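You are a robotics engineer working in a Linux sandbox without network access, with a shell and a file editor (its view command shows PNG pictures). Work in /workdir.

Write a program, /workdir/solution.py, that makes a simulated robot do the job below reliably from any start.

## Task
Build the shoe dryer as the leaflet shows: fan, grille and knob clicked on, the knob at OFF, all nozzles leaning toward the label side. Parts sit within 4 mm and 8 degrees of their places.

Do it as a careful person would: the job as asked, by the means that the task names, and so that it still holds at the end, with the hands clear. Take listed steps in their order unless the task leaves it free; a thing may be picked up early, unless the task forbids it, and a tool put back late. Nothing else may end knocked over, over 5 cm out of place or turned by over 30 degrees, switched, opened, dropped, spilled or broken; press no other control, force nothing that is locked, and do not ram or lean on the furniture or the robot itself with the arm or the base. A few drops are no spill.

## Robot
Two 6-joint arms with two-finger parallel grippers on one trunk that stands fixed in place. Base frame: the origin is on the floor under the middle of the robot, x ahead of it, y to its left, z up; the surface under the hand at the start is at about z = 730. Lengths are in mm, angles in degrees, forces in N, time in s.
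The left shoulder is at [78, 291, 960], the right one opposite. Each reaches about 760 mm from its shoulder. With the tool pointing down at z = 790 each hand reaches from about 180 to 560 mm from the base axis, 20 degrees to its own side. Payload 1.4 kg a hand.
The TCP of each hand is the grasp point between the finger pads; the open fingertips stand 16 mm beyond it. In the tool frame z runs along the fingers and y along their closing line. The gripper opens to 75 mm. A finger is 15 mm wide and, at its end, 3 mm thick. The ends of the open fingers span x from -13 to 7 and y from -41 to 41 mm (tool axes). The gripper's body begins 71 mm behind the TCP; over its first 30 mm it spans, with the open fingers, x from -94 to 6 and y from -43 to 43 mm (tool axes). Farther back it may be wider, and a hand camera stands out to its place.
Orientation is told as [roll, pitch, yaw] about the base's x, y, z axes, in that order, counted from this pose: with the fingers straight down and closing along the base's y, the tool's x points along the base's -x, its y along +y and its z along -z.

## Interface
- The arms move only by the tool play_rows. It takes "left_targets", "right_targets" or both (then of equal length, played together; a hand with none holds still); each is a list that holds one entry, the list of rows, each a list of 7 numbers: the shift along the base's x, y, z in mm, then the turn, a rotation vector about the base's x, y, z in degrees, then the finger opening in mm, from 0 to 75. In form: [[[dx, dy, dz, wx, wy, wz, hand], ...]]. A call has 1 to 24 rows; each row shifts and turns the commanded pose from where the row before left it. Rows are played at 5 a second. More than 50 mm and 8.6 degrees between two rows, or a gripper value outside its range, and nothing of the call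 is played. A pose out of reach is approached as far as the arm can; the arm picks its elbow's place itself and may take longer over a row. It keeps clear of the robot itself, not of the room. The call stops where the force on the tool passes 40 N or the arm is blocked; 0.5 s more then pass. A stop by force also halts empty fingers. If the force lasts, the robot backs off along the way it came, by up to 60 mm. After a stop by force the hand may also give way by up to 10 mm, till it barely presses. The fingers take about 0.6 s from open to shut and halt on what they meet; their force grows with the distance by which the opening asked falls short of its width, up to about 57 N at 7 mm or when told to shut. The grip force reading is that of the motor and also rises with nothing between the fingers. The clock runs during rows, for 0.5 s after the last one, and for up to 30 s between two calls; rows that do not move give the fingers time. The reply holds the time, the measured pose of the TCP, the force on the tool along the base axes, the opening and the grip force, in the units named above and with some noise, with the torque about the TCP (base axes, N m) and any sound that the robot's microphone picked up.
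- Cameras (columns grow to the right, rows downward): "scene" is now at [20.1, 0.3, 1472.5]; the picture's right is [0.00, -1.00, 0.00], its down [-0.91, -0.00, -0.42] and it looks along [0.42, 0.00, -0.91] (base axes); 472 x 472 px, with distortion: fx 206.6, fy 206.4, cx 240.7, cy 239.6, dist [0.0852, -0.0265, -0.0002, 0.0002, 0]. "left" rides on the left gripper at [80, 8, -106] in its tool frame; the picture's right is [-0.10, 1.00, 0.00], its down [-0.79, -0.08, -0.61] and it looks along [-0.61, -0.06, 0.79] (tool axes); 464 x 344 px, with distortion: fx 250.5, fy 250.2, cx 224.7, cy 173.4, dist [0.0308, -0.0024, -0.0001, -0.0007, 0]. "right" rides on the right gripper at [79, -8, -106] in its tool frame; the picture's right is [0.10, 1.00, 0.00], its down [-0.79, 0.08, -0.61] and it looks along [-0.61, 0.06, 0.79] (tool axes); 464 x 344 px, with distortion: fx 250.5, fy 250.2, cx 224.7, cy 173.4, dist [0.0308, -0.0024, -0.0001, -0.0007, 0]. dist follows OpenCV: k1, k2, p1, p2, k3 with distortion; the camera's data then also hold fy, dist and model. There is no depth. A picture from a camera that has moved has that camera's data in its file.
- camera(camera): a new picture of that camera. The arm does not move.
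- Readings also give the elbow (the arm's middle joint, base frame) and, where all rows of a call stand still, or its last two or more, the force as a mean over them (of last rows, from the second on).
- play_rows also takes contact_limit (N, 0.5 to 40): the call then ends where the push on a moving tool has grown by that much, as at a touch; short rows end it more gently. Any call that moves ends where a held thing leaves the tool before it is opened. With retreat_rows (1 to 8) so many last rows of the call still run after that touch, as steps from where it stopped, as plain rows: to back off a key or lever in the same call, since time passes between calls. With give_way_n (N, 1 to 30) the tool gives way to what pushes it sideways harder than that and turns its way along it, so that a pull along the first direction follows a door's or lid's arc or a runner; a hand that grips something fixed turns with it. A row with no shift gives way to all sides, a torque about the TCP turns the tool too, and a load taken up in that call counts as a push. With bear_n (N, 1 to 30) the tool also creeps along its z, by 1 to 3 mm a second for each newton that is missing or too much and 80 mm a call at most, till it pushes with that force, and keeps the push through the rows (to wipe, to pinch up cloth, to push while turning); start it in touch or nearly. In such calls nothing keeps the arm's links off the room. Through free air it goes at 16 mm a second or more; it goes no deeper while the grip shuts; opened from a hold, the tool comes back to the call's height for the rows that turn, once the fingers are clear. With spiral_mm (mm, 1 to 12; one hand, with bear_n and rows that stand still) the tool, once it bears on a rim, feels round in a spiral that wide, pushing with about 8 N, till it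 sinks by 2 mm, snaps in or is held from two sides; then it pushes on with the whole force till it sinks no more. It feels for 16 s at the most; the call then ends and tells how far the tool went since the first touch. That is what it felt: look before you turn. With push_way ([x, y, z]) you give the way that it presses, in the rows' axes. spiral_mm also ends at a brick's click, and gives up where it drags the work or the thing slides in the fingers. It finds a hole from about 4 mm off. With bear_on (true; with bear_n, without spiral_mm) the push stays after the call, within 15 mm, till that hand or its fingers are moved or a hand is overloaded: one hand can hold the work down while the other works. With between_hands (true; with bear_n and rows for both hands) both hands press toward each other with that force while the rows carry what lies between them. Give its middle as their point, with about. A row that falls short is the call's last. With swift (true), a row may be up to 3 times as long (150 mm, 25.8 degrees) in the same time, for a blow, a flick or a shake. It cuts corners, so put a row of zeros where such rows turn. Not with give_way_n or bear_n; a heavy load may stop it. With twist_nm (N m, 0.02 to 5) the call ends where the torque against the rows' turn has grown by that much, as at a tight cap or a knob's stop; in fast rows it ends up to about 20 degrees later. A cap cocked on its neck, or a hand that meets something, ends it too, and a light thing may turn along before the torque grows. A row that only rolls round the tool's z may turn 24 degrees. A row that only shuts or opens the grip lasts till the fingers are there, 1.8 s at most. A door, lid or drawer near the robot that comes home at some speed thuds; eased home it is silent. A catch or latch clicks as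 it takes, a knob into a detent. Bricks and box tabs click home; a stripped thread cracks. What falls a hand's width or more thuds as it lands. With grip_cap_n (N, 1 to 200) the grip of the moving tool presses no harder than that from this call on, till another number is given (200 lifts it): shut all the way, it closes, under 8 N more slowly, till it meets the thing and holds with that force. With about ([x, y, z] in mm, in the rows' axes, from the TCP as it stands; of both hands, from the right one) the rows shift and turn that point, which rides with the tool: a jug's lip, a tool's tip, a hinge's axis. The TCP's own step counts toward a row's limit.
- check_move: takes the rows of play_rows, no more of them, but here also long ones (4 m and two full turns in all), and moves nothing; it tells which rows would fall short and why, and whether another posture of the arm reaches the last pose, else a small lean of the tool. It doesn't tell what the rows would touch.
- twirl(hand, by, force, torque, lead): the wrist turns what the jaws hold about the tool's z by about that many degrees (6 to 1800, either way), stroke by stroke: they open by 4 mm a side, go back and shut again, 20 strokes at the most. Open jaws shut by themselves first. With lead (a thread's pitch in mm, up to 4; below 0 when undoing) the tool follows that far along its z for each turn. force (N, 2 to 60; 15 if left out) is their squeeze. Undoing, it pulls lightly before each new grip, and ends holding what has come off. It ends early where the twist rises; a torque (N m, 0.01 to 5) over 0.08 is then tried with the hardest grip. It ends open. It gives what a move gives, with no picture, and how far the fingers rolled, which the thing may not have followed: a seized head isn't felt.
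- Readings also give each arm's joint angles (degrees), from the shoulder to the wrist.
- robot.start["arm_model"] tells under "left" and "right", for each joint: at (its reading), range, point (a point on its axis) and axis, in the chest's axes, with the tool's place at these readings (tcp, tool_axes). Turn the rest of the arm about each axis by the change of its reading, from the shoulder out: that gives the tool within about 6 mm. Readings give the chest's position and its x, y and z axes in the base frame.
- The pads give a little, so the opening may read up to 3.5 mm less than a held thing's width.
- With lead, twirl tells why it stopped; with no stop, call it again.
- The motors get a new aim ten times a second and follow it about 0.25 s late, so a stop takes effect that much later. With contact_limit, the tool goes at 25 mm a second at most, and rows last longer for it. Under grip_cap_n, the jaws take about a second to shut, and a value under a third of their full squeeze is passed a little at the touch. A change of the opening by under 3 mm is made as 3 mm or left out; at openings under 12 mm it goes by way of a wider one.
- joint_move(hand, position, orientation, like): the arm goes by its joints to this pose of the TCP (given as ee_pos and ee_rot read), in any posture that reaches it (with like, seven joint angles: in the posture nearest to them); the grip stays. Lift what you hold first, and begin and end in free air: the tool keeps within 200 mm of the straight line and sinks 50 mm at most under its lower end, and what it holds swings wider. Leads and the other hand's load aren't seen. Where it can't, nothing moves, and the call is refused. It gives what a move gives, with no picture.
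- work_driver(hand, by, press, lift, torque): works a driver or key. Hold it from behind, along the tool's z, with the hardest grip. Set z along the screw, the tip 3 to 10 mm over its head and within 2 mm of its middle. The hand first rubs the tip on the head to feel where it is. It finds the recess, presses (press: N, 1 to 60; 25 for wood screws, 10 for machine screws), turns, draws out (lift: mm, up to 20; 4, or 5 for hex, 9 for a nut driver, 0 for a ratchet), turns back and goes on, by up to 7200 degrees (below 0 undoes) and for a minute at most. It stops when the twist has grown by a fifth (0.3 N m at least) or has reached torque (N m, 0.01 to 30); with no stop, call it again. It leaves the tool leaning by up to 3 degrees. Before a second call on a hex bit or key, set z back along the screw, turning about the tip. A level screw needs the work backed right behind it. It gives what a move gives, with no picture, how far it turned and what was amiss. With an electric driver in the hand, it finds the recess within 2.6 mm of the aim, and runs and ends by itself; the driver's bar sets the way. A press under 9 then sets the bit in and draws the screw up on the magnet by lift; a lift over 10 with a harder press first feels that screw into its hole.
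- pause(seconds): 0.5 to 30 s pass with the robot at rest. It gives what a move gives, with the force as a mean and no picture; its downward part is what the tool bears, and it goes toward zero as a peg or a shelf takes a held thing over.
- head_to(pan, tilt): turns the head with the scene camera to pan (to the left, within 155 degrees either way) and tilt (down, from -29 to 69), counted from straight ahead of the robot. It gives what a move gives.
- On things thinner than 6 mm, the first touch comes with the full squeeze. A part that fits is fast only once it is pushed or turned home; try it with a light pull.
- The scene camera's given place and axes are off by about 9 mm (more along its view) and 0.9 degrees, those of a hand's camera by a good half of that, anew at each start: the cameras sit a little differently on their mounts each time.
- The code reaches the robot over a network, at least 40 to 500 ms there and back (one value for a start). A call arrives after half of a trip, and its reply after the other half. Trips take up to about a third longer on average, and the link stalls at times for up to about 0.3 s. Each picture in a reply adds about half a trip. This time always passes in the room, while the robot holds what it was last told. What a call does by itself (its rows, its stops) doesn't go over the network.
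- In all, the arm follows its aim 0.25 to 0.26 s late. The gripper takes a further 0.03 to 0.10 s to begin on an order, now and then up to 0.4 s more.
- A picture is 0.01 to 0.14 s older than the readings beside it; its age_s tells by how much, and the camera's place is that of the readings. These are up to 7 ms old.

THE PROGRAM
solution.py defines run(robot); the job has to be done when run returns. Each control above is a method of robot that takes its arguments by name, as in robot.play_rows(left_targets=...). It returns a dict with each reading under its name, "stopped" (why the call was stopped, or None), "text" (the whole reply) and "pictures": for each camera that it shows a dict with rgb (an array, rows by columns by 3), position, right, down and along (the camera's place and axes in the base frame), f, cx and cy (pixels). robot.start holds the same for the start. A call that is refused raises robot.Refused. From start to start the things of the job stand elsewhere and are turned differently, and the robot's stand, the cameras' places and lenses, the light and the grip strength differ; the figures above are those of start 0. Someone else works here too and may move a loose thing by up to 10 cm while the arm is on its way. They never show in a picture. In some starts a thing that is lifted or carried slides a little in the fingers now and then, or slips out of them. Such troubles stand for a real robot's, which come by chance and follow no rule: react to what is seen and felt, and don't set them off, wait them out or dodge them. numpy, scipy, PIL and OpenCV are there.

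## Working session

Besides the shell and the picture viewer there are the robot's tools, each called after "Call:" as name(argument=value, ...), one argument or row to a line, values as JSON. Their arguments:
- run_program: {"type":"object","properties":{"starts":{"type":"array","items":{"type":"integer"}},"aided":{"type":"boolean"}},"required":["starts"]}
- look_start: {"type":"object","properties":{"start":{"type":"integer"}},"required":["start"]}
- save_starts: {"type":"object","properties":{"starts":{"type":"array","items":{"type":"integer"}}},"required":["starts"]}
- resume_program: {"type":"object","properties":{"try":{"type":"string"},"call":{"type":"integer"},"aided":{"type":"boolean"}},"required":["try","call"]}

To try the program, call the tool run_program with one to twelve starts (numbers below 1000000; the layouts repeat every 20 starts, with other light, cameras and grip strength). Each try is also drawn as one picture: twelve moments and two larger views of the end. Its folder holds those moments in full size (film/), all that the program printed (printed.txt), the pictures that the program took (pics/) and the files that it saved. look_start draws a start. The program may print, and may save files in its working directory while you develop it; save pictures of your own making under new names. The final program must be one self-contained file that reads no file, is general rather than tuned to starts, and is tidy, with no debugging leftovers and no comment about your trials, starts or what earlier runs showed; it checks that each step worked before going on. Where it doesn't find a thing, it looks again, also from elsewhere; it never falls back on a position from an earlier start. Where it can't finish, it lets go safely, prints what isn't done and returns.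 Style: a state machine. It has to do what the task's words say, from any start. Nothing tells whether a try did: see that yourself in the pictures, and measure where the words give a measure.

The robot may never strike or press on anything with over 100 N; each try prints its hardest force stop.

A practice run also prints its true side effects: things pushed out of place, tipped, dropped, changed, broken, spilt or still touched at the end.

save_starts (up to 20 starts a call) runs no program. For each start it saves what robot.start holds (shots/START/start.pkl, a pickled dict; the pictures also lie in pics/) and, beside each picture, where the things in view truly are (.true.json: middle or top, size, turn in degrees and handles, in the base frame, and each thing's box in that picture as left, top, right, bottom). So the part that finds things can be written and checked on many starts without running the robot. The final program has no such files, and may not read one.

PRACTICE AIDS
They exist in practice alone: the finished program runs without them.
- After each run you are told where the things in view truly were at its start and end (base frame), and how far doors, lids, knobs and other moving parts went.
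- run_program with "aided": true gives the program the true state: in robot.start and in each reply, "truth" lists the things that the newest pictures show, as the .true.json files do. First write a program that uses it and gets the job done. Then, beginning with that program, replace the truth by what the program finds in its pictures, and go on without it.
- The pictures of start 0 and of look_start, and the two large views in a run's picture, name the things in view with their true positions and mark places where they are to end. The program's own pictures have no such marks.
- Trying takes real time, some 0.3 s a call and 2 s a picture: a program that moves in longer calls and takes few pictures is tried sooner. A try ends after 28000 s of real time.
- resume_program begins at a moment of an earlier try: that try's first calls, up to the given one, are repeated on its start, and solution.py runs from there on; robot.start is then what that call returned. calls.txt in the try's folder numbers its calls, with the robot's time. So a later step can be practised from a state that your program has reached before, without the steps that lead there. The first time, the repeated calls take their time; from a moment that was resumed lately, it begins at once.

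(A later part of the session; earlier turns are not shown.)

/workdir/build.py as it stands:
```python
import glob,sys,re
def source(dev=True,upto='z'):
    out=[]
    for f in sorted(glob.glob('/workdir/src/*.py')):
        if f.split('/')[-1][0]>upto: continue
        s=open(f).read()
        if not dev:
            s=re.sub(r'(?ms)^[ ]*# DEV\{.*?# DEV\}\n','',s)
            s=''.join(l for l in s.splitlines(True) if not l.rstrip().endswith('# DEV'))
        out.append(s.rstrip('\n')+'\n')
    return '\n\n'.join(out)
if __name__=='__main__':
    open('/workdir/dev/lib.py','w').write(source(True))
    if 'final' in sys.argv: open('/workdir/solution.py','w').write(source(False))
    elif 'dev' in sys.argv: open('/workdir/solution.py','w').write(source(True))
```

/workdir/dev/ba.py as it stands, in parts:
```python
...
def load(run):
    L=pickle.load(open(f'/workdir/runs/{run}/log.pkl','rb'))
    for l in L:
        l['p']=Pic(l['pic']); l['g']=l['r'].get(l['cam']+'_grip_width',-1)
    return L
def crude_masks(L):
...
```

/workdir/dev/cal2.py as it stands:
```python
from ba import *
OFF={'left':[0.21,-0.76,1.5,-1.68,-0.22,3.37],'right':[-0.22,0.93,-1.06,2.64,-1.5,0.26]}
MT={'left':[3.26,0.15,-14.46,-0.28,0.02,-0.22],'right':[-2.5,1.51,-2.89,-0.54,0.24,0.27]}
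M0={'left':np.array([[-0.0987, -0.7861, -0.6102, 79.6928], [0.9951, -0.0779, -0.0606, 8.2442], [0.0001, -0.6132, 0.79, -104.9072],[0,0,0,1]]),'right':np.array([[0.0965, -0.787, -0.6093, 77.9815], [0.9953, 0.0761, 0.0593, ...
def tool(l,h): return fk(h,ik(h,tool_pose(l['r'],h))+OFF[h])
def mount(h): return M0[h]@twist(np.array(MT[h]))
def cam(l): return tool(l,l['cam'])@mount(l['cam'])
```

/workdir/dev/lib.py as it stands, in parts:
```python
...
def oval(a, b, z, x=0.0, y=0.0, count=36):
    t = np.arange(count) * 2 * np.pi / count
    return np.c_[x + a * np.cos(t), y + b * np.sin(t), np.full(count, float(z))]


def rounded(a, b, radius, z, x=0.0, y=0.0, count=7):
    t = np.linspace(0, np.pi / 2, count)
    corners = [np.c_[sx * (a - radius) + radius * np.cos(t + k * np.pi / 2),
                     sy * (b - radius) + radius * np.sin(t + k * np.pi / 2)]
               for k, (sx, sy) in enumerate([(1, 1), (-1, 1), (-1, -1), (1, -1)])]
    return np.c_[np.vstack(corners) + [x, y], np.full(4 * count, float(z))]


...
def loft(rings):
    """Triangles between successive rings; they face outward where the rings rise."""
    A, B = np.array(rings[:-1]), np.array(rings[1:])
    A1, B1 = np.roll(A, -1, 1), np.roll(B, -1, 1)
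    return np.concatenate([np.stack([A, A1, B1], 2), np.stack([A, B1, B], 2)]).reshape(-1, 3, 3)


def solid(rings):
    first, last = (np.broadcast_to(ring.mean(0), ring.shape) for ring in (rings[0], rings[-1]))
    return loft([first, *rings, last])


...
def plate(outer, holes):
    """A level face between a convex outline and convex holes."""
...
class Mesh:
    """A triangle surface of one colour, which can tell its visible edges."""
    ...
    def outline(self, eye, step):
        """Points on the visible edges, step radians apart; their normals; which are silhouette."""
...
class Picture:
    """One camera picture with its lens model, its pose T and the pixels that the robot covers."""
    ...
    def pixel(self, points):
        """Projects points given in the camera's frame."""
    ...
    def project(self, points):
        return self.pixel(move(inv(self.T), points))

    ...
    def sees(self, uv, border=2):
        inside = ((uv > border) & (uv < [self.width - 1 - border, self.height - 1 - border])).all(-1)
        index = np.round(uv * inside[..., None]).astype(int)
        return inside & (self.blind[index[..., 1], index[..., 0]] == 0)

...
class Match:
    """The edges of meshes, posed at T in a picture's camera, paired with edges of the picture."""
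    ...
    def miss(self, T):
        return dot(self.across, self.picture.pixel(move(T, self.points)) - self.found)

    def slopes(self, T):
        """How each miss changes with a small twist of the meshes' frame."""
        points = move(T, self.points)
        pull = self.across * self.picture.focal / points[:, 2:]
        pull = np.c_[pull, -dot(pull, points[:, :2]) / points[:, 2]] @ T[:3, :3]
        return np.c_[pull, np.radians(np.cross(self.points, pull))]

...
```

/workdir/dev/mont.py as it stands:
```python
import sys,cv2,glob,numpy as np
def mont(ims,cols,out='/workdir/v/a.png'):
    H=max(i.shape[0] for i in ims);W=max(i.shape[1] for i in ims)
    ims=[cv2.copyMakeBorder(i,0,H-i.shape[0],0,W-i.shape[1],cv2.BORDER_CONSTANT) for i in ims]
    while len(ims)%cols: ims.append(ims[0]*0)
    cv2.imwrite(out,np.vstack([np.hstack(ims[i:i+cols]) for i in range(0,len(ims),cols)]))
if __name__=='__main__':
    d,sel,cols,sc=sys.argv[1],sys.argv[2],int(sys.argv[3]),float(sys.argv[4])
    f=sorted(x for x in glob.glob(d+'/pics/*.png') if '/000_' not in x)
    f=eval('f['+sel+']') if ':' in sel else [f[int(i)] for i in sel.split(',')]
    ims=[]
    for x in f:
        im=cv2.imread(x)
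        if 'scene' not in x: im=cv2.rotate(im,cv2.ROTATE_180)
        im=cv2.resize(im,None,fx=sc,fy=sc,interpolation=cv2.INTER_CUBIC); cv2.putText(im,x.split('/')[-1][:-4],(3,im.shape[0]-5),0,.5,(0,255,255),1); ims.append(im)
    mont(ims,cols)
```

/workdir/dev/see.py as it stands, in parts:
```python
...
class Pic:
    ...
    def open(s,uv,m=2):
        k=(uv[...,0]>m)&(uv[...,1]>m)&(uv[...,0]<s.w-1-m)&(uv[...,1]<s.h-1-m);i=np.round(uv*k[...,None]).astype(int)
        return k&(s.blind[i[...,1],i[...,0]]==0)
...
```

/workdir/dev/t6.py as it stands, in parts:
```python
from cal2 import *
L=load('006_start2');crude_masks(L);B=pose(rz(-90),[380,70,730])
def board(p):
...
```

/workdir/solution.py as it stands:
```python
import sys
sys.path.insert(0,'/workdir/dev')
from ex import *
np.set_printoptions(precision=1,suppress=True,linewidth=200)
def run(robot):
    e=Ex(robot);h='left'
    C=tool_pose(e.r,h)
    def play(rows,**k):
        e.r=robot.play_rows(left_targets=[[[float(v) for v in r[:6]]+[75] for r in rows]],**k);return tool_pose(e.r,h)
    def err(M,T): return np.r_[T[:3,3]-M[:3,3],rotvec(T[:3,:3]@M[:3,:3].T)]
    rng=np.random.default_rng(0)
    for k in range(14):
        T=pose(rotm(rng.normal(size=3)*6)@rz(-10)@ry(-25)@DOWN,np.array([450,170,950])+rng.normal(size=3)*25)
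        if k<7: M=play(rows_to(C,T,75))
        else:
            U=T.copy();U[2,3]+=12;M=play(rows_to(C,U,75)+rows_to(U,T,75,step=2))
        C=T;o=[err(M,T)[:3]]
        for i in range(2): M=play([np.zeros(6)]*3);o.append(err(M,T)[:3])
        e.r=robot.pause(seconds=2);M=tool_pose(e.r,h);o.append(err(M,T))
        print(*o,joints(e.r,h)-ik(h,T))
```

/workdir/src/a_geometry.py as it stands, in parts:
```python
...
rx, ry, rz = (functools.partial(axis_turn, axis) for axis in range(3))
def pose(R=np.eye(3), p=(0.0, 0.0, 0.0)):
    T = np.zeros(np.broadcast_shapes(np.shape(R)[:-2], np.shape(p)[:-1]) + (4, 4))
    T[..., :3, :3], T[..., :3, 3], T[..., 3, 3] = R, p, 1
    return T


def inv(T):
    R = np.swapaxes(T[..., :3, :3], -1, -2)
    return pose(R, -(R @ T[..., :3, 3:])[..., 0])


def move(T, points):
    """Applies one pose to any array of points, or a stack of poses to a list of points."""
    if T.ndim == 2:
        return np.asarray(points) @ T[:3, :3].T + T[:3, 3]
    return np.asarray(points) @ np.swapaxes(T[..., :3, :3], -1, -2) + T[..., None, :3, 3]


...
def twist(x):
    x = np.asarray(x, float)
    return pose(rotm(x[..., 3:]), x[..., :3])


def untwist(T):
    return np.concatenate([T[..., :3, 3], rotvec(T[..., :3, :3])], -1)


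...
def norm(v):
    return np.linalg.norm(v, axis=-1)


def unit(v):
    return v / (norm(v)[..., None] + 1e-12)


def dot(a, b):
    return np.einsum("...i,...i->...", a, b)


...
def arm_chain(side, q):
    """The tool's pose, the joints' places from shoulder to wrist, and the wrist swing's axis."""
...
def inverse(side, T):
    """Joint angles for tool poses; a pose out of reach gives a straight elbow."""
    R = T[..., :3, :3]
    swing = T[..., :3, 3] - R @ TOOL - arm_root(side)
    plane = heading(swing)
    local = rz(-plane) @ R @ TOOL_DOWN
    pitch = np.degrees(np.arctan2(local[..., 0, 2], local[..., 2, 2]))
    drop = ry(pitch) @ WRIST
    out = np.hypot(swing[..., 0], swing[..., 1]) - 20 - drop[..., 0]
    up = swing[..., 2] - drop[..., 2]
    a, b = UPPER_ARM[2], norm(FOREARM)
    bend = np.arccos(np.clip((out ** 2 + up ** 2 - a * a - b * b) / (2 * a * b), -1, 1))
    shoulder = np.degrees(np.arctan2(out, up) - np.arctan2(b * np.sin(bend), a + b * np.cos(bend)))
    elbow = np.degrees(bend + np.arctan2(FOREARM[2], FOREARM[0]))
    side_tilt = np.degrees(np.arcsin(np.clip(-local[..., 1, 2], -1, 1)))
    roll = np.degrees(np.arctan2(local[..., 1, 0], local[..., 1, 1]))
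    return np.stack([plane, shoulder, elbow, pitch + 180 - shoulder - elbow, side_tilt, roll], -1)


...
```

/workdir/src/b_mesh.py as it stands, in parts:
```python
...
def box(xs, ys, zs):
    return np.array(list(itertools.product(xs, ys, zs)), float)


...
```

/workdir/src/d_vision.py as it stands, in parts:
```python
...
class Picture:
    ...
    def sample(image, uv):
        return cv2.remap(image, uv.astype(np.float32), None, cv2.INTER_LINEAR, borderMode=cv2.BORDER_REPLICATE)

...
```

View /workdir/v/a.png

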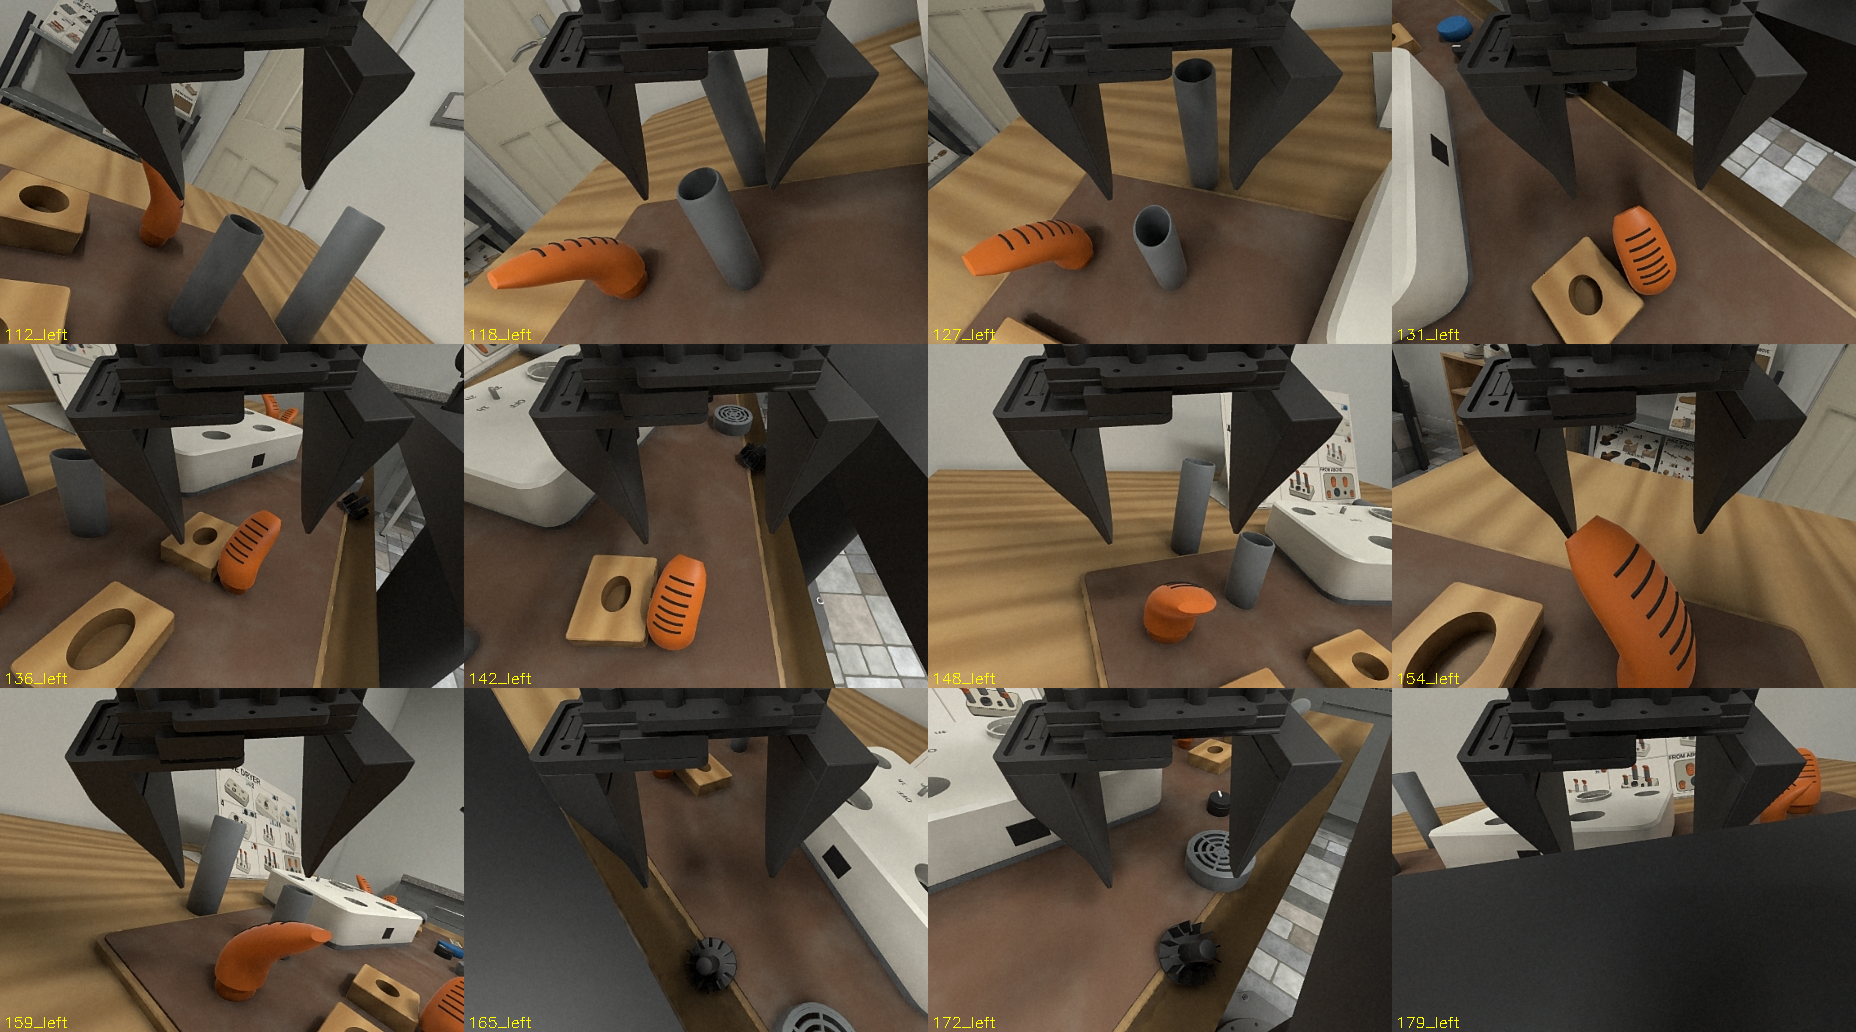

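```bash
cd /workdir/dev; cat > t7.py <<'E'
from cal2 import *
L=load('006_start2')
def best(c,n,rad,mind=0):
    out=[]
    for i,l in enumerate(L):
        if l['cam']=='scene': continue
        C=move(inv(cam(l)),np.array([c],float));uv=l['p'].px(C)[0]
        if C[0,2]>60 and 30<uv[0]<434 and 20<uv[1]<200:
            d=cam(l)[:3,3]-c;out.append((np.linalg.norm(C),i,uv,np.degrees(np.arcsin(d[2]/np.linalg.norm(d)))))
    out=[o for o in sorted(out,key=lambda o:o[0]) if o[3]>mind][:n];ims=[]
    for d,i,uv,el in out:
        r=int(rad*250/d);im=cv2.getRectSubPix(np.ascontiguousarray(L[i]['pic']['rgb'][...,::-1]),(2*r,2*r),tuple(map(float,uv)))
        im=cv2.resize(cv2.rotate(im,cv2.ROTATE_180),(260,260),interpolation=cv2.INTER_CUBIC);im=(255*(im/255.)**.65).astype(np.uint8)
        cv2.putText(im,f'{i} d{d:.0f} e{el:.0f}',(2,12),0,.45,(0,255,255));ims.append(im)
    return ims+[np.zeros((260,260,3),np.uint8)]*(n-len(ims))
import json
th=json.load(open('/workdir/shots/2/pics/000_scene.true.json'))['things']
for t in th: print(t['name'],t['centre'],t['yaw'],t['tilt'])
g=lambda k:np.array([t['centre'] for t in th if k in t['name']][0])
B=pose(rz(73),[449,84,740])
mont(best(g('fan rotor'),6,32)+best(g('grille'),6,42)+best(g('knob'),3,26)+best(move(B,np.array([[44,-42,64.]]))[0],3,26)+best(move(B,np.array([[-32,-38,55.]]))[0],6,36,58),6)
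E
python3 t7.py
```

```text
white dryer base [449.0, 84.0, 775.0] 73.0 0
blue air filter [265.0, -126.0, 747.0] 61.0 0
short air tube [447.0, 337.0, 777.0] -154.0 0
small orange nozzle [299.0, 313.0, 771.0] -18.0 0
short air tube [599.0, -188.0, 743.0] -99.0 90
small orange nozzle [405.0, -185.0, 771.0] -16.0 0
long air tube [562.0, 342.0, 795.0] -153.0 0
large orange nozzle [417.0, 432.0, 780.0] -105.0 0
long air tube [327.0, -444.0, 747.0] -2.0 90
large orange nozzle [479.0, -251.0, 780.0] 72.0 0
black fan rotor [211.0, 104.0, 752.0] -7.0 29
grey fan grille [239.0, 21.0, 749.0] 105.0 0
black timer knob [280.0, -57.0, 748.0] -140.0 0
brown work board [380.0, 70.0, 744.0] -90.0 0
```

View /workdir/v/a.png

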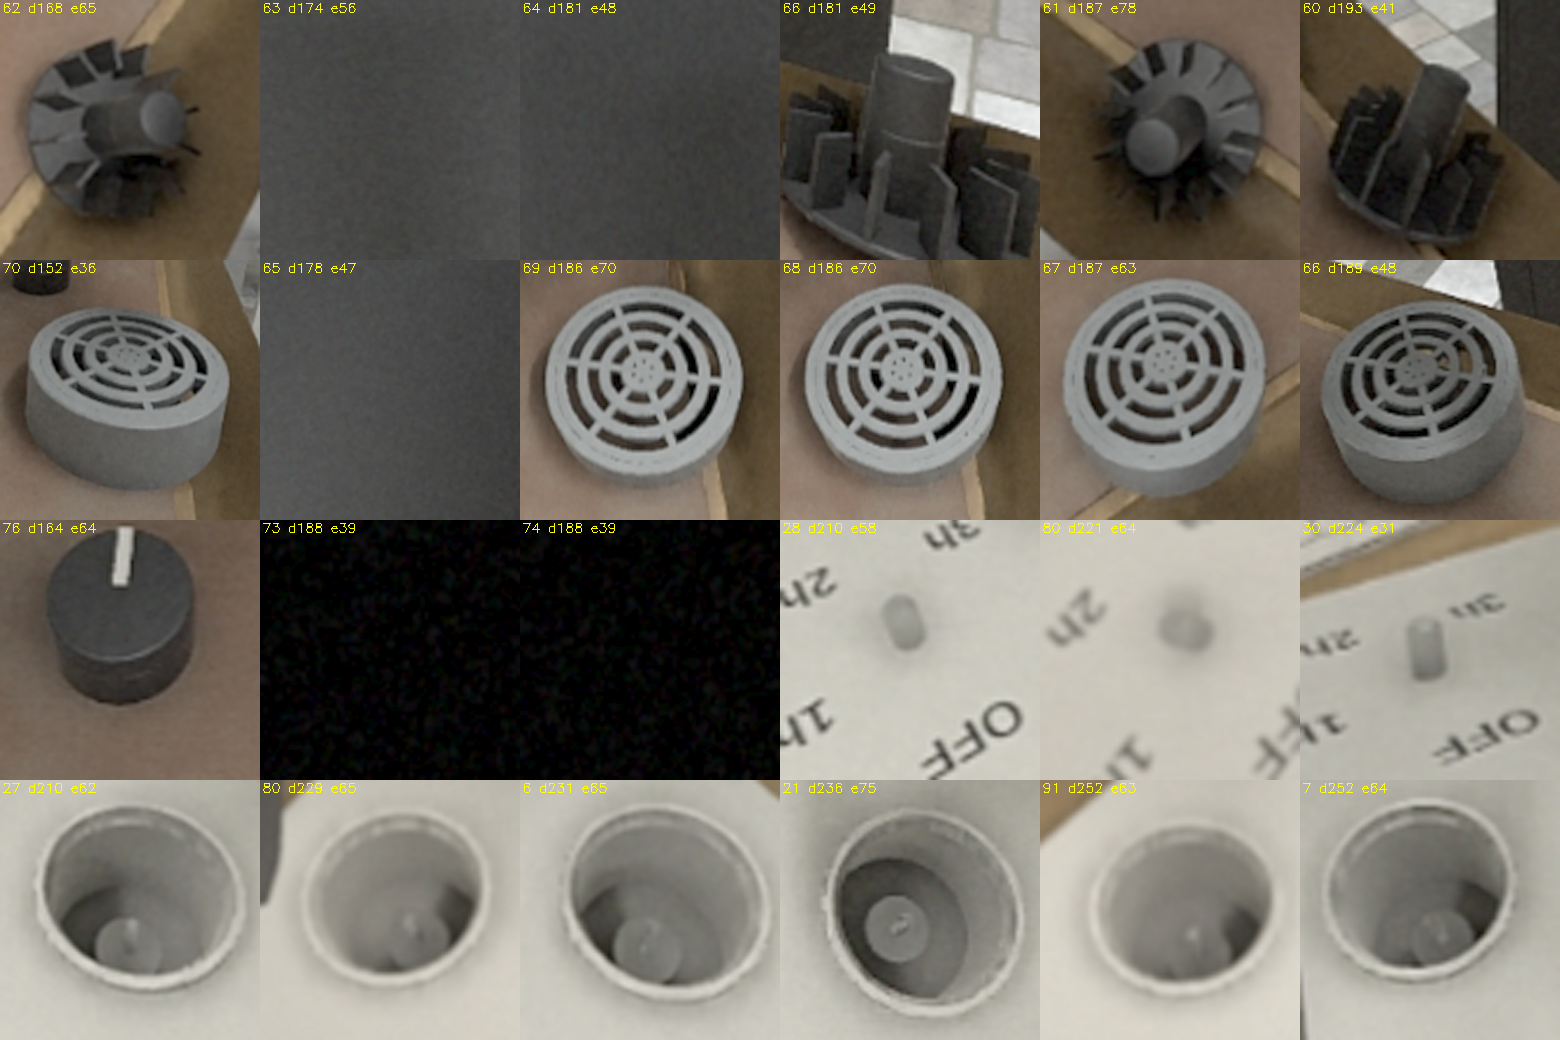

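```bash
cd /workdir
python3 - <<'E'
import json,glob
for s in range(20):
    th=[]
    for c in ('scene','left','right'):
        for t in json.load(open(f'shots/{s}/pics/000_{c}.true.json'))['things']:
            if not any(u['name']==t['name'] and u['centre']==t['centre'] for u in th): th.append(t)
    ab={'white dryer base':'B','blue air filter':'Fi','short air tube':'ST','long air tube':'LT','small orange nozzle':'SN','large orange nozzle':'LN','black fan rotor':'Fa','grey fan grille':'Gr','black timer knob':'Kn'}
    print(s,' '.join(f"{ab[t['name']]}{t['centre'][0]:.0f},{t['centre'][1]:.0f},{t['centre'][2]-700:.0f}/{t['yaw']:.0f}"+(f"^{t['tilt']}" if t['tilt'] else '') for t in th if t['name'] in ab))
E
```

```text
0 B485,70,75/-90 Fi329,187,47/31 ST584,349,77/21 SN466,314,51/99^66 ST515,-158,77/-166 SN456,-195,71/33 LN405,446,80/26 LT335,-451,47/174^90 LN439,-402,44/0^62 Fa293,305,54/167 Gr261,-37,47/94^17 Kn333,-117,48/-92
1 B437,34,75/-91 Fi220,190,46/-83^26 ST456,327,77/87 SN367,299,75/-20^1 ST446,-212,77/-90 SN380,-172,71/-66 LT532,382,105/24 LN422,443,80/105 LT510,-333,105/-111 LN412,-295,80/-168 Fa250,393,54/-83 Gr224,-14,49/-123 Kn316,-140,48/76
2 B449,84,75/73 Fi265,-126,47/61 ST447,337,77/-154 SN299,313,71/-18 ST599,-188,43/-99^90 SN405,-185,71/-16 LT562,342,95/-153 LN417,432,80/-105 LT327,-444,47/-2^90 LN479,-251,80/72 Fa211,104,52/-7^29 Gr239,21,49/105 Kn280,-57,48/-140
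3 B544,-44,75/-96 Fi324,174,47/-16 ST624,261,77/171 SN493,238,71/-94 ST543,-283,77/-34 SN417,-262,75/-91 LT624,194,105/-156 LN493,324,80/-86 LT382,-417,105/-124 LN469,-389,56/-18^67 Fa343,306,54/55 Gr355,-56,49/-2 Kn345,-186,48/-83
4 B492,-34,75/-89 Fi337,-1,47/-89 ST556,345,77/-137 SN355,118,71/-169 ST574,-243,77/126 SN454,-254,71/-165 LT556,222,105/140 LN453,267,80/18 LT296,-339,105/90 LN425,-418,80/151 Fa280,64,54/-75 Gr271,-91,48/40^18 Kn306,-221,48/-72
5 B542,-41,75/-88 Fi329,222,47/20 ST604,289,77/-33 SN496,245,71/103 ST578,-232,77/-107 SN498,-306,53/0^76 LT657,208,95/-74 LN435,373,80/-105 LT367,-391,105/66 LN505,-403,80/-144 Fa502,180,54/134 Gr389,-98,49/-88 Kn429,-187,48/-117
6 B500,74,75/-92 Fi475,296,47/138 ST551,454,77/0 SN380,344,71/3 ST612,-292,67/-31 SN477,-125,71/111 LT520,388,105/1 LN383,472,80/-25 LT533,-336,105/20 LN371,-303,80/129 Fa457,463,54/-126 Gr343,27,49/-92 Kn264,-34,43/-108^87
7 B536,-71,75/-90 Fi351,-40,47/93 ST640,218,77/-103 SN416,137,71/86 ST633,-330,77/117 SN437,-302,75/-90 LT585,174,105/116 LN406,224,55/-104^64 LT523,-345,105/-23 LN494,-496,80/-32 Fa413,332,54/136 Gr323,-122,49/140 Kn377,-286,48/157
8 B546,-88,75/-2 Fi337,104,47/-119 ST618,182,77/126 SN407,139,71/93 ST636,-281,77/-56 SN416,-287,71/110 LT672,298,95/-54 LN447,251,80/-144 LT353,-377,105/-98 LN479,-372,80/-125 Fa446,364,54/133 Gr320,-112,49/78^20 Kn368,-208,48/-162
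9 B535,20,75/-90 Fi393,-132,47/-28 ST550,335,77/111 SN532,252,71/141 ST702,-270,43/-82^90 SN481,-173,71/-76 LT661,352,95/-129 LN425,325,84/-180^9 LT371,-378,105/98 LN510,-262,80/-19 Fa346,383,54/44 Gr380,-32,49/-90 Kn323,-140,48/35
10 B485,-30,75/-90 Fi304,143,47/126 ST515,224,77/49 SN378,155,71/151 SN308,-266,71/-147 LT543,336,105/12 LN451,340,80/153 LT470,-297,105/-169 LN345,-540,52/-118^128 Fa334,47,54/-134 Gr289,-64,49/115 Kn282,-149,48/121
11 B485,-80,75/-90 Fi290,-41,47/175 ST511,158,77/15 SN444,215,71/-12 ST606,-441,67/87 SN465,-299,51/66^66 LT588,167,105/-92 LN409,340,70/29 LT487,-489,105/-13 LN482,-375,54/98^62 Fa273,87,54/-137 Gr330,-132,49/-90 Kn330,-207,48/-140
12 B489,-85,75/-92 Fi325,175,47/53 ST562,169,77/110 SN471,141,71/169 ST572,-297,77/-116 SN462,-332,71/27 LT595,279,105/178 LN365,263,80/148 LT569,-477,105/-163 LN436,-469,80/-44 Fa318,60,54/126 Gr296,-150,49/-91 Kn262,-261,45/91^37
13 B535,20,75/-90 Fi322,147,47/-35 ST698,307,46/163^90 SN435,250,75/-90 ST633,-219,77/106 SN512,-233,71/146 LT542,399,105/77 LN484,456,49/168^70 LT582,-369,105/-17 LN494,-383,80/139 Fa524,264,54/116 Gr322,-14,49/17 Kn380,-160,48/-28
14 B485,-130,75/-90 Fi263,-98,45/-180^23 ST570,246,77/-1 SN455,118,71/-32 ST497,-370,77/49 SN385,-360,75/-90 LT539,128,105/78 LN416,334,44/-169^63 LT479,-536,105/3 LN466,-461,80/-148 Fa327,192,54/115 Gr283,-176,49/-62 Kn330,-257,48/-140
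15 B435,70,75/-90 Fi209,167,44/47^19 ST489,327,77/25 SN335,300,75/-90 ST570,-225,67/166 SN399,-145,71/22 LT488,455,105/77 LN281,444,80/-38 LT442,-349,105/141 LN401,-240,80/17 Fa423,378,54/-38 Gr240,29,49/169 Kn269,-111,48/36
16 B435,20,75/-90 Fi211,257,45/-43^21 ST473,281,77/91 SN295,198,71/-52 ST598,-298,43/94^90 SN426,-227,71/-177 LT514,400,105/11 LN314,313,63/153^52 LT465,-480,46/-176^90 LN292,-285,57/-36^71 Fa399,294,54/-32 Gr210,-77,47/157^16 Kn252,-161,48/140
17 B535,20,75/-90 Fi356,149,47/-135 SN374,255,51/-72^66 ST706,-365,43/-100^90 SN513,-211,71/111 LT567,394,105/178 LN385,335,80/-90 LT522,-278,105/49 LN461,-500,52/118^128 Fa308,39,51/120^23 Gr349,-81,49/-90 Kn305,-165,43/-95^85
18 B485,-80,75/-90 Fi274,140,47/118 ST566,259,77/-64 SN464,171,71/18 ST551,-265,77/87 SN463,-290,71/138 LT667,196,47/-90^90 LN475,305,80/-19 LT315,-348,105/-92 LN472,-495,80/-31 Fa369,322,54/144 Gr330,-132,49/-90 Kn363,-266,48/177
19 B535,-130,75/-90 Fi316,-94,46/-164^26 ST609,126,77/29 SN484,157,71/166 SN494,-331,71/65 LT733,222,51/-162^90 LN497,393,52/-34^128 LT333,-420,105/123 LN539,-419,80/99 Fa396,43,54/42 Gr314,-181,48/174^18 Kn341,-264,48/-145
```

```bash
cd /workdir; python3 - <<'E'
s=open('src/a_geometry.py').read()
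s=s.replace("""    return np.stack([plane, shoulder, elbow, pitch + 180 - shoulder - elbow, side_tilt, roll], -1)
""","""    wrist = (pitch - shoulder - elbow) % 360 - 180
    return np.stack([plane, shoulder, elbow, wrist, side_tilt, roll], -1)
""")
open('src/a_geometry.py','w').write(s)
E
python3 build.py; cd dev; cat > sh.py <<'E'
import pickle,sys,json
sys.path.insert(0,'/workdir/dev')
from lib import *
from mont import mont
np.set_printoptions(precision=2,suppress=True,linewidth=200)
def draw(pic,items,sc=2,crop=None,gamma=.7,step=3):
    im=cv2.resize((255*(pic.raw[...,::-1]/255.)**gamma).astype(np.uint8),None,fx=sc,fy=sc,interpolation=cv2.INTER_CUBIC);U=[]
    for mesh,T in items:
        P,N,rim=mesh.outline(inv(T)[:3,3],step/250);C=move(T,P);uv=(pic.pixel(C)+.5)*sc-.5;ok=(C[:,2]>10)
        for u,r in zip(uv[ok],rim[ok]): cv2.circle(im,(int(round(u[0])),int(round(u[1]))),1 if sc>2 else 0,(0,255,0) if r else (255,255,0),-1)
        U.append(uv[ok])
    if crop:
        U=np.vstack(U);c=(U.min(0)+U.max(0))/2 if len(U) else np.array([0.,0]);im=cv2.getRectSubPix(im,(crop,crop),(float(round(c[0]))+.5,float(round(c[1]))+.5))
    return im if pic.camera=='scene' else cv2.rotate(im,cv2.ROTATE_180)
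def shape_ba(build,par,free,groups,colour=None,reaches=(6,5,4,3,3,2.5,2,2,2,2),sig=3,slack=1.,rslack=.15,select=None,pose_sd=(5,5,5,3,3,3),quiet=False):
    "groups: list of dict(T=world pose, views=[(pic,frame)], sd=optional). per-view 6-dof slack"
    p0=dict(par);n=len(free)
    for g in groups: g.setdefault('slip',np.zeros((len(g['views']),6)));g.setdefault('T0',g['T'])
    sg_=np.array([sig[k] if isinstance(sig,dict) else sig for k in free])
    for it,reach in enumerate(reaches):
        mesh=Mesh(colour,*build(par));D=[]
        for k in free:
            q=dict(par);q[k]+=.01;D.append((np.concatenate(build(q))[mesh.keep].reshape(-1,3)[mesh.first]-mesh.verts)/.01)
        N=n+sum(6+6*len(g['views']) for g in groups);H=np.zeros((N,N));b=np.zeros(N);H[:n,:n]+=np.diag(1/sg_**2);b[:n]+=np.array([par[k]-p0[k] for k in free])/sg_**2;o=n;R=[]
        for g in groups:
            g['o']=o;W=1/np.array(g.get('sd',pose_sd))**2;ig=np.arange(o,o+6);H[ig,ig]+=W;b[ig]+=W*untwist(inv(g['T0'])@g['T']);o+=6
            for (pic,frame),slip in zip(g['views'],g['slip']):
                iv=np.arange(o,o+6);o+=6;W=1/np.array([slack]*3+[rslack]*3)**2;H[iv,iv]+=W;b[iv]+=W*slip
                T=twist(slip)@frame@g['T'];M=Match(pic,[mesh],T,reach,select=select,spacing=2)
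                if not len(M.points): continue
                r=M.miss(T);J=M.slopes(T);E,u=M.last
                Js=np.array([dot(J[:,:3],d[E[:,0]]*u+d[E[:,1]]*(1-u)) for d in D]).T.reshape(len(r),n)
                pull=J[:,:3]@T[:3,:3].T;Jv=np.c_[pull,np.radians(np.cross(move(T,M.points),pull))]
                J=np.c_[Js,J,Jv];s=max(.45,reach/4);w=M.weight/(1+(r/s)**2)**1.5/s**2/2;ix=np.r_[:n,ig,iv]
                H[np.ix_(ix,ix)]+=J.T@(J*w[:,None]);b[ix]+=J.T@(w*r);R.append(abs(r[M.weight>.3]))
        x=-np.linalg.solve(H,b)
        for k,d in zip(free,x): par[k]=float(par[k]+d)
        for g in groups:
            o=g['o'];g['T']=g['T']@twist(x[o:o+6]);g['slip']+=x[o+6:o+6+g['slip'].size].reshape(-1,6)
    sd=np.sqrt(np.diag(np.linalg.inv(H)))
    if not quiet: print('med',np.median(np.concatenate(R)).round(3),' '.join(f'{k}={par[k]:.2f}({s:.2f})' for k,s in zip(free,sd)))
    return Mesh(colour,*build(par))
def shown(mesh,g,idx=None,**kw): return [draw(p,[(mesh,twist(s)@f@g['T'])],**kw) for i,((p,f),s) in enumerate(zip(g['views'],g['slip'])) if idx is None or i in idx]
E
cat > t8.py <<'E'
import cal2
from sh import *
L=cal2.load('006_start2');cal2.crude_masks(L);V=[]
for l in L:
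    if l.get('masked'):
        p=Picture(l['cam'],l['pic']);p.blind=l['p'].blind;p.T=cal2.cam(l);V.append((p,inv(p.T)))
def board(p):
    T=[]
    for s in (-1,1):
        for k in 'ls':
            x,y=s*p[k+'x'],p[k+'y'];c=p['c'];R=[rounded(p[k+'A']-i,p[k+'B']-i,p['r']-i*.9,z,x,y,3) for z,i in ((10,0),(p['h']-c,0),(p['h'],c))]
            H=[oval(p[k+'a'],p[k+'b'],z,x,y,24) for z in (p['h'],p['f'])]
            T+=[loft(R),loft(H+[oval(0,0,p['f'],x,y,24)]),plate(R[-1],H[:1])]
    return T
def mat(p): return [solid([rounded(p['A'],p['B'],p['r'],z) for z in (0,p['h'])])]
if __name__=='__main__':
    par=dict(lx=340,ly=-35,sx=232,sy=-35,lA=32,lB=26,sA=32,sB=26,la=20,lb=14,sa=14,sb=10,h=28,f=14,r=3,c=1)
    g=dict(T=pose(rz(-90),[380,70,730]),views=V,sd=(.3,.3,.3,.05,.05,.2))
    m=shape_ba(board,par,list(par),[g],reaches=(8,7,6,5,4,3,3,2,2),sig=4,slack=1.5,rslack=.2);print(untwist(inv(g['T0'])@g['T']))
    p2=dict(A=420,B=160,r=10,h=10);m2=shape_ba(mat,p2,list(p2),[g],reaches=(4,3,3,2,2),sig=4,slack=1.5,rslack=.2)
    sel=[i for i,(p,f) in enumerate(V) if p.sees(p.project(move(g['T'],np.array([[232,-35,28],[-232,-35,28.]]))),30).any() ][::5][:4]
    mont([draw(V[i][0],[(x,twist(g['slip'][i])@V[i][1]@g['T']) for x in (m,m2)],2)[200:] for i in sel],2)
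E
time python3 t8.py
```

```text
med 0.132 lx=338.50(0.38) ly=-34.75(0.40) sx=228.94(0.28) sy=-34.74(0.39) lA=31.70(0.09) lB=25.63(0.06) sA=31.60(0.08) sB=25.71(0.05) la=18.87(0.07) lb=13.85(0.05) sa=13.79(0.06) sb=10.26(0.04) h=28.65(0.40) f=11.72(0.42) r=3.04(0.13) c=0.49(0.08)
[ 0.17  0.    0.02 -0.02 -0.02 -0.01]
med 0.312 A=418.92(0.48) B=159.23(0.18) r=6.69(0.57) h=9.18(0.20)
real	0m5.001s
user	0m6.192s
sys	0m0.735s
```

View /workdir/v/a.png

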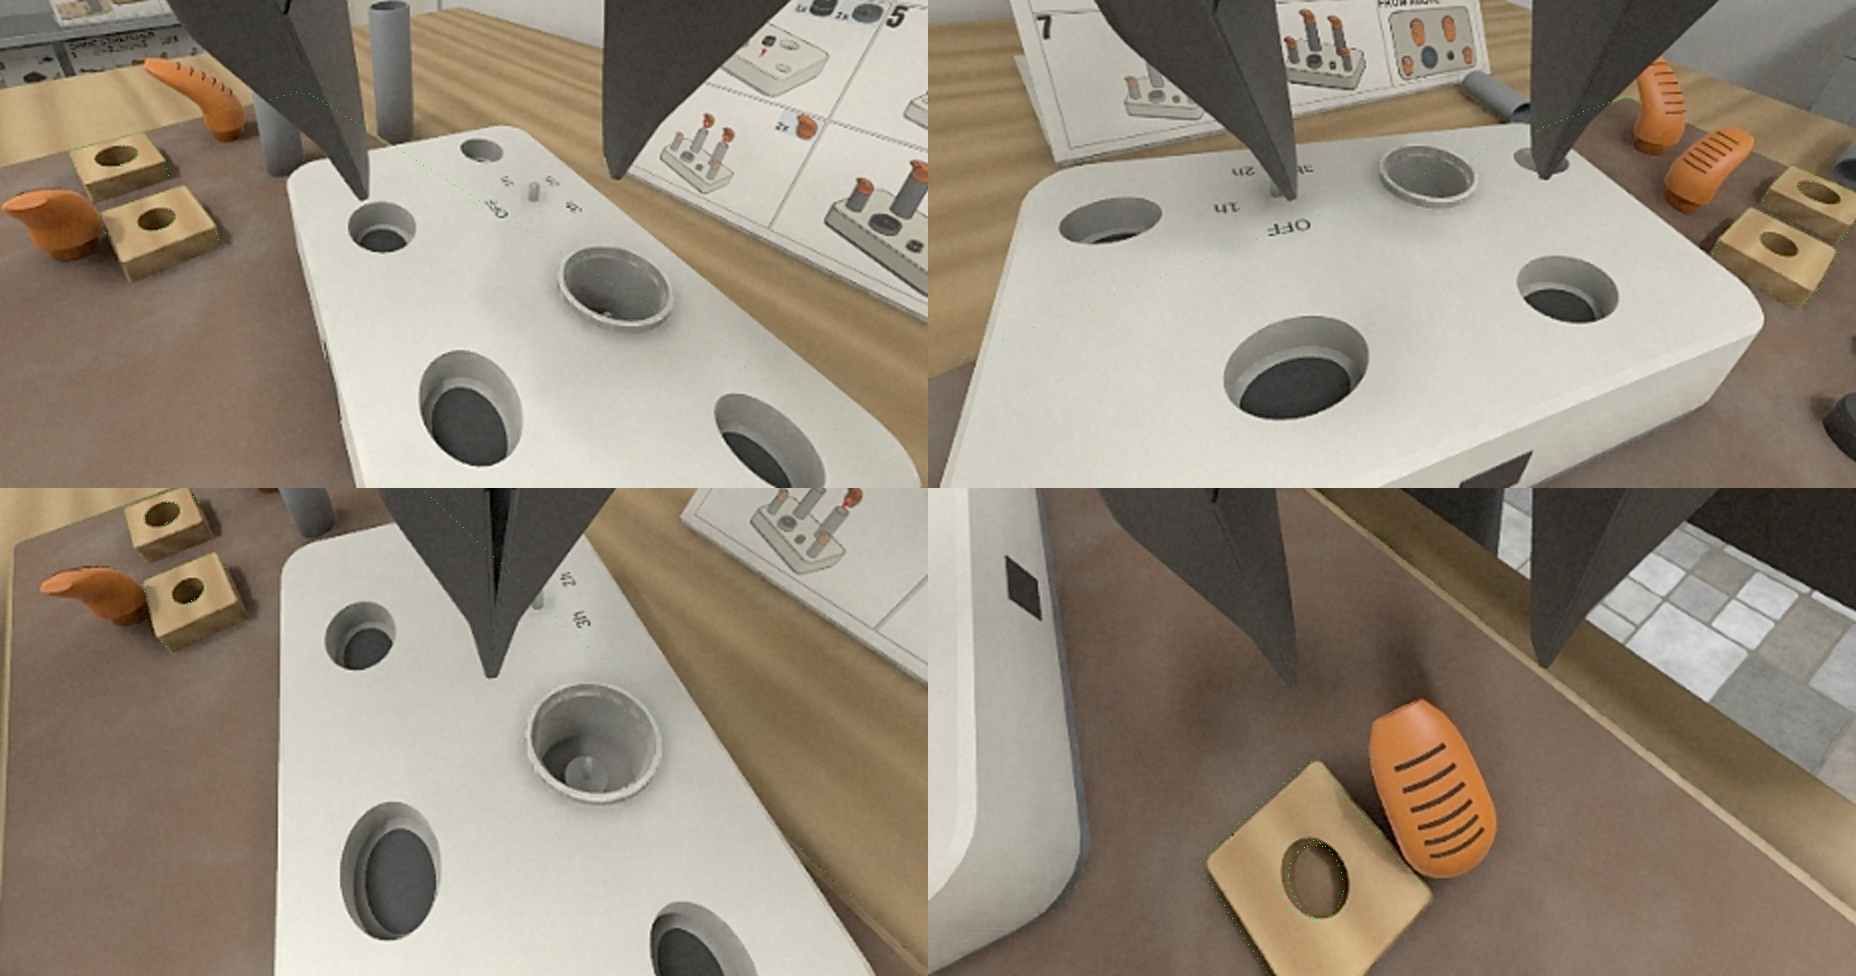

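```bash
cd /workdir; cat >> src/b_mesh.py <<'E'


class Hull:
    """A convex solid for clearance tests."""

    def __init__(self, points):
        hull = ConvexHull(points)
        self.verts = hull.points[hull.vertices]
        ways = unit(box(*[(-1, 0, 1)] * 3)[np.arange(27) != 13])
        for normal in hull.equations[:, :3]:
            if (ways @ normal).max() < 0.985:
                ways = np.vstack([ways, normal])
        self.ways = ways.T.astype(np.float32)
        self.extents = (self.verts @ self.ways).max(0).astype(np.float32)

    def distance(self, points):
        return (points.astype(np.float32) @ self.ways - self.extents).max(-1)


def beads(start, end, radius, step):
    """A row of spheres, each as x, y, z and radius."""
    start, end = np.array(start, float), np.array(end, float)
    centres = np.linspace(start, end, int(np.ceil(norm(end - start) / step)) + 1)
    return np.c_[centres, np.full(len(centres), float(radius))]


def bead_sheet(first, last, radius, step):
    """Spheres over the strip between two segments."""
    sides = np.array([first, last], float)
    count = int(np.ceil(norm(sides[1] - sides[0]).max() / step)) + 1
    return np.vstack([beads(a, b, radius, step) for a, b in np.linspace(sides[0], sides[1], count)])
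E
cat > src/c_fixtures.py <<'E'
# ---------------------------------------------------------------- the gripper and the fixed things

FULL_OPENING = 75.0
# Sections of a finger: z, front x, back x, inner y at the front, outer y, inner y at the back.
FINGER_SECTIONS = [(-55, 9.29, -94, 3, 22, 3), (-45.33, 6.53, -75, 1.36, 21.7, 5.82),
                   (-20, 6.38, -36.67, 0.25, 11.32, 1.2), (-10.32, 6.26, -28.85, 0.18, 7.49, 0.65),
                   (16, 6.5, -5.08, 0, 2.59, -0.24)]
FINGER_RINGS = np.array([[[front, inner, z], [front, outer, z], [back, outer, z], [back, rear, z]]
                         for z, front, back, inner, outer, rear in FINGER_SECTIONS])


@functools.lru_cache(maxsize=64)
def finger_mesh(opening):
    finger = solid(FINGER_RINGS + [0, opening / 2, 0])
    return Mesh("dark", finger, (finger * [1, -1, 1])[:, ::-1])


def finger_outline(opening):
    """Selects the part of the fingers' silhouette that their mesh describes well."""
    def select(points, rim):
        x, y, z = points.T
        return rim & (z > -53) & (x > -50) & ((z > -33) | (abs(y) > opening / 2 + 10))
    return select


def gripper_pieces(opening):
    """Convex pieces, in the tool frame, that cover the gripper in its own camera's picture."""
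    rings = FINGER_RINGS + [0, opening / 2, 0]
    pieces = [rings[i:i + 2].reshape(-1, 3) * [1, side, 1] for i in range(4) for side in (1, -1)]
    width = max(opening / 2 + 27, 45)
    return pieces + [box((-100, 11), (-width, width), (-90, -51)), box((-100, 0), (-45, 45), (-150, -85))]


def gripper_beads():
    """Spheres that cover the gripper, and how far each shifts along y with the opening."""
    rings = FINGER_RINGS[::-1]
    finger = [bead_sheet(rings[0, [k, k + 1]], rings[1, [k, k + 1]], 0.3, 4.5) for k in (-1, 1)]
    finger += [bead_sheet(rings[i, [k, k + 1]], rings[i + 1, [k, k + 1]], 1.0, 8) for i in (1, 2, 3) for k in (-1, 1)]
    finger += [bead_sheet([(3, 19, -62), (-88, 19, -62)], [(3, -20, -62), (-88, -20, -62)], 8.5, 13)]
    finger = np.vstack(finger)
    body = [bead_sheet([(-4, -33, -77), (-95, -33, -77)], [(-4, 33, -77), (-95, 33, -77)], 13, 18),
            beads((-88, -20, -95), (-88, 20, -95), 20, 20), beads((-44, 0, -105), (-44, 0, -185), 36, 20),
            beads((0, 0, -110), (64, 0, -120), 12, 12), beads((85, -8, -115), (85, 8, -115), 26, 16)]
    shifts = np.r_[np.full(len(finger), 0.5), np.full(len(finger), -0.5), np.zeros(sum(map(len, body)))]
    return np.vstack([finger, finger * [1, -1, 1, 1], *body]), shifts


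GRIPPER_BEADS, GRIPPER_SHIFTS = gripper_beads()


def arm_beads(side, q):
    """Spheres that cover the arm from the shoulder to the wrist's motors."""
    _, (shoulder, elbow, pitch, swing), outward = arm_chain(side, q)
    links = [(shoulder, elbow, 48, 6), (elbow, pitch, 56, 6), (pitch, pitch + 60 * outward, 42, 2),
             (swing + 45 * outward, swing + 80 * outward, 42, 2)]
    centres = np.concatenate([np.linspace(a, b, count, axis=-2) for a, b, _, count in links], -2)
    return centres, np.concatenate([np.full(count, radius) for _, _, radius, count in links])


TRUNK = Hull(box((-120, 135), (-360, 360), (780, 930)))

# The base's frame lies in the middle of its underside; its label side is -y.
BASE_TOP = 60.0
LARGE_SOCKETS = [(-55.0, 45.0), (55.0, 45.0)]
SMALL_SOCKETS = [(-108.0, -40.0), (108.0, -40.0)]
SOCKET_DEPTH = 20.0
WELL = (-32.0, -38.0)
WELL_RIM = BASE_TOP + 5
KNOB_SHAFT = (44.0, -42.0)


def base_mesh():
    top = rounded(137.4, 82.4, 20, BASE_TOP)
    wall = [rounded(140, 85, 22.6, z) for z in (8.5, BASE_TOP - 4)]
    floor = BASE_TOP - SOCKET_DEPTH
    holes = [[oval(a - inset, b - inset, z, x, y) for inset, z in ((0, BASE_TOP), (0, floor), (2, floor), (2, floor - 0.1))]
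             for a, b, places in ((22.3, 17.3, LARGE_SOCKETS), (17.3, 13.8, SMALL_SOCKETS)) for x, y in places]
    holes.append([oval(r, r, z, *WELL) for r, z in ((25.5, BASE_TOP), (25.5, WELL_RIM), (23, WELL_RIM), (23, 20))])
    shaft = [oval(3, 3, z, *KNOB_SHAFT, count=12) for z in (BASE_TOP, BASE_TOP + 10)]
    foot = solid([rounded(140, 85, 22.6, z) for z in (8.4, 8.5)])
    return Mesh("white", loft(wall + [top]), *map(loft, holes), solid(shaft), foot, plate(top, [h[0] for h in holes]))


# The board's frame lies in the middle of its underside, on the table.
BOARD_SIZE = np.array([420.0, 160.0])
BOARD_TOP = 10.0
BLOCK_TOP = 28.0
BLOCKS = [(side * x, -35.0, a, b) for side in (-1, 1) for x, a, b in ((230.0, 13.8, 10.3), (340.0, 18.9, 13.9))]


def blocks_mesh():
    patches = []
    for x, y, a, b in BLOCKS:
        wall = [rounded(31.8, 25.8, 3, z, x, y, 3) for z in (BOARD_TOP, BLOCK_TOP)]
        hole = [oval(a * k, b * k, z, x, y, 20) for k, z in ((1, BLOCK_TOP), (1, BOARD_TOP + 1), (0, BOARD_TOP + 1))]
        patches += [solid([wall[0], wall[0] + [0, 0, 0.01]]), loft(wall), loft(hole), plate(wall[1], hole[:1])]
    return Mesh("wood", *patches)


class Fixture:
    """A thing that stays where it is: its meshes for fitting and its solids for keeping clear."""

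    def __init__(self, meshes, pieces):
        self.meshes, self.hulls = meshes, [Hull(piece) for piece in pieces]


LEAFLET_SECTION = np.array([(0.0, 0.0), (134.0, 265.0), (193.0, 0.0)])
LEAFLET_CORNERS = np.array([[(x, y, z) for x, z in LEAFLET_SECTION] for y in (-210, 210)], float)
FIXTURES = {
    "base": Fixture([base_mesh()], [np.vstack([rounded(140, 85, 22.6, z) for z in (0, BASE_TOP)])]),
    "board": Fixture([blocks_mesh(), Mesh(None, solid([rounded(419.3, 159.3, 7, z) for z in (0, BOARD_TOP - 0.6)]))],
                     [box((-420, 420), (-160, 160), (-20, BOARD_TOP))]
                     + [box((x - 32, x + 32), (y - 26, y + 26), (0, BLOCK_TOP)) for x, y, _, _ in BLOCKS]),
    "leaflet": Fixture([Mesh("white", solid(list(LEAFLET_CORNERS)))], [LEAFLET_CORNERS.reshape(-1, 3)]),
}
E
python3 build.py; cd dev; cat > t9.py <<'E'
from sh import *
print(len(GRIPPER_BEADS))
import cal2
rows={}
for s in range(20):
    d=pickle.load(open(f'/workdir/shots/{s}/start.pkl','rb'))
    for cam in ('scene','left','right'):
        p=Picture(cam,d['pictures'][cam]);th=json.load(open(f'/workdir/shots/{s}/pics/000_{cam}.true.json'))['things']
        g=p.image[...,1];
        if cam=='scene':
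            b=[t for t in th if 'base' in t['name']][0];B=pose(rz(b['yaw']),b['centre'])
            uv=p.project(move(B,np.array([[x,y,25.] for x in np.arange(-110,111,10) for y in np.arange(-60,61,10)])))
            c=p.sample(p.image,uv[None])[0];c=c[c[:,1]>np.percentile(c[:,1],60)];w=np.median(c,0)
            print(s,w.round(0),end=' | ')
        else:
            # finger colour
            pass
E
python3 t9.py; python3 - <<'E'
import json
for s in (0,2,6,19):
    for c in ('scene','left','right'):
        for t in json.load(open(f'/workdir/shots/{s}/pics/000_{c}.true.json'))['things']:
            if 'leaf' in t['name'] or 'table' in t['name'] or 'instr' in t['name']: print(s,t)
E
```

```text
904
0 [133. 138. 130.] | 1 [119. 129. 131.] | 2 [187. 182. 169.] | 3 [167. 166. 156.] | 4 [136. 137. 132.] | 5 [159. 161. 154.] | 6 [162. 157. 144.] | 7 [141. 146. 143.] | 8 [147. 158. 156.] | 9 [131. 134. 134.] | 10 [173. 178. 179.] | 11 [184. 189. 185.] | 12 [154. 152. 143.] | 13 [154. 153. 152.] | 14 [146. 147. 133.] | 15 [179. 176. 159.] | 16 [146. 141. 129.] | 17 [158. 155. 141.] | 18 [158. 156. 150.] | 19 [163. 165. 164.] | 
```

```bash
cd /workdir/dev; cat > t10.py <<'E'
from sh import *
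ims=[]
for s in (1,3,6,8,11,14,16,19):
    d=pickle.load(open(f'/workdir/shots/{s}/start.pkl','rb'));p=Picture('scene',d['pictures']['scene'])
    y,x=np.meshgrid(np.arange(800,-800,-3.5),np.arange(1050,50,-3.5));uv=p.project(np.dstack([x,y,x*0+730]))
    im=p.sample(p.raw,uv)[...,::-1].copy();cv2.putText(im,str(s),(3,14),0,.5,(0,255,255));ims.append(im)
mont(ims,4)
E
python3 t10.py
```

```text
(no output)
```

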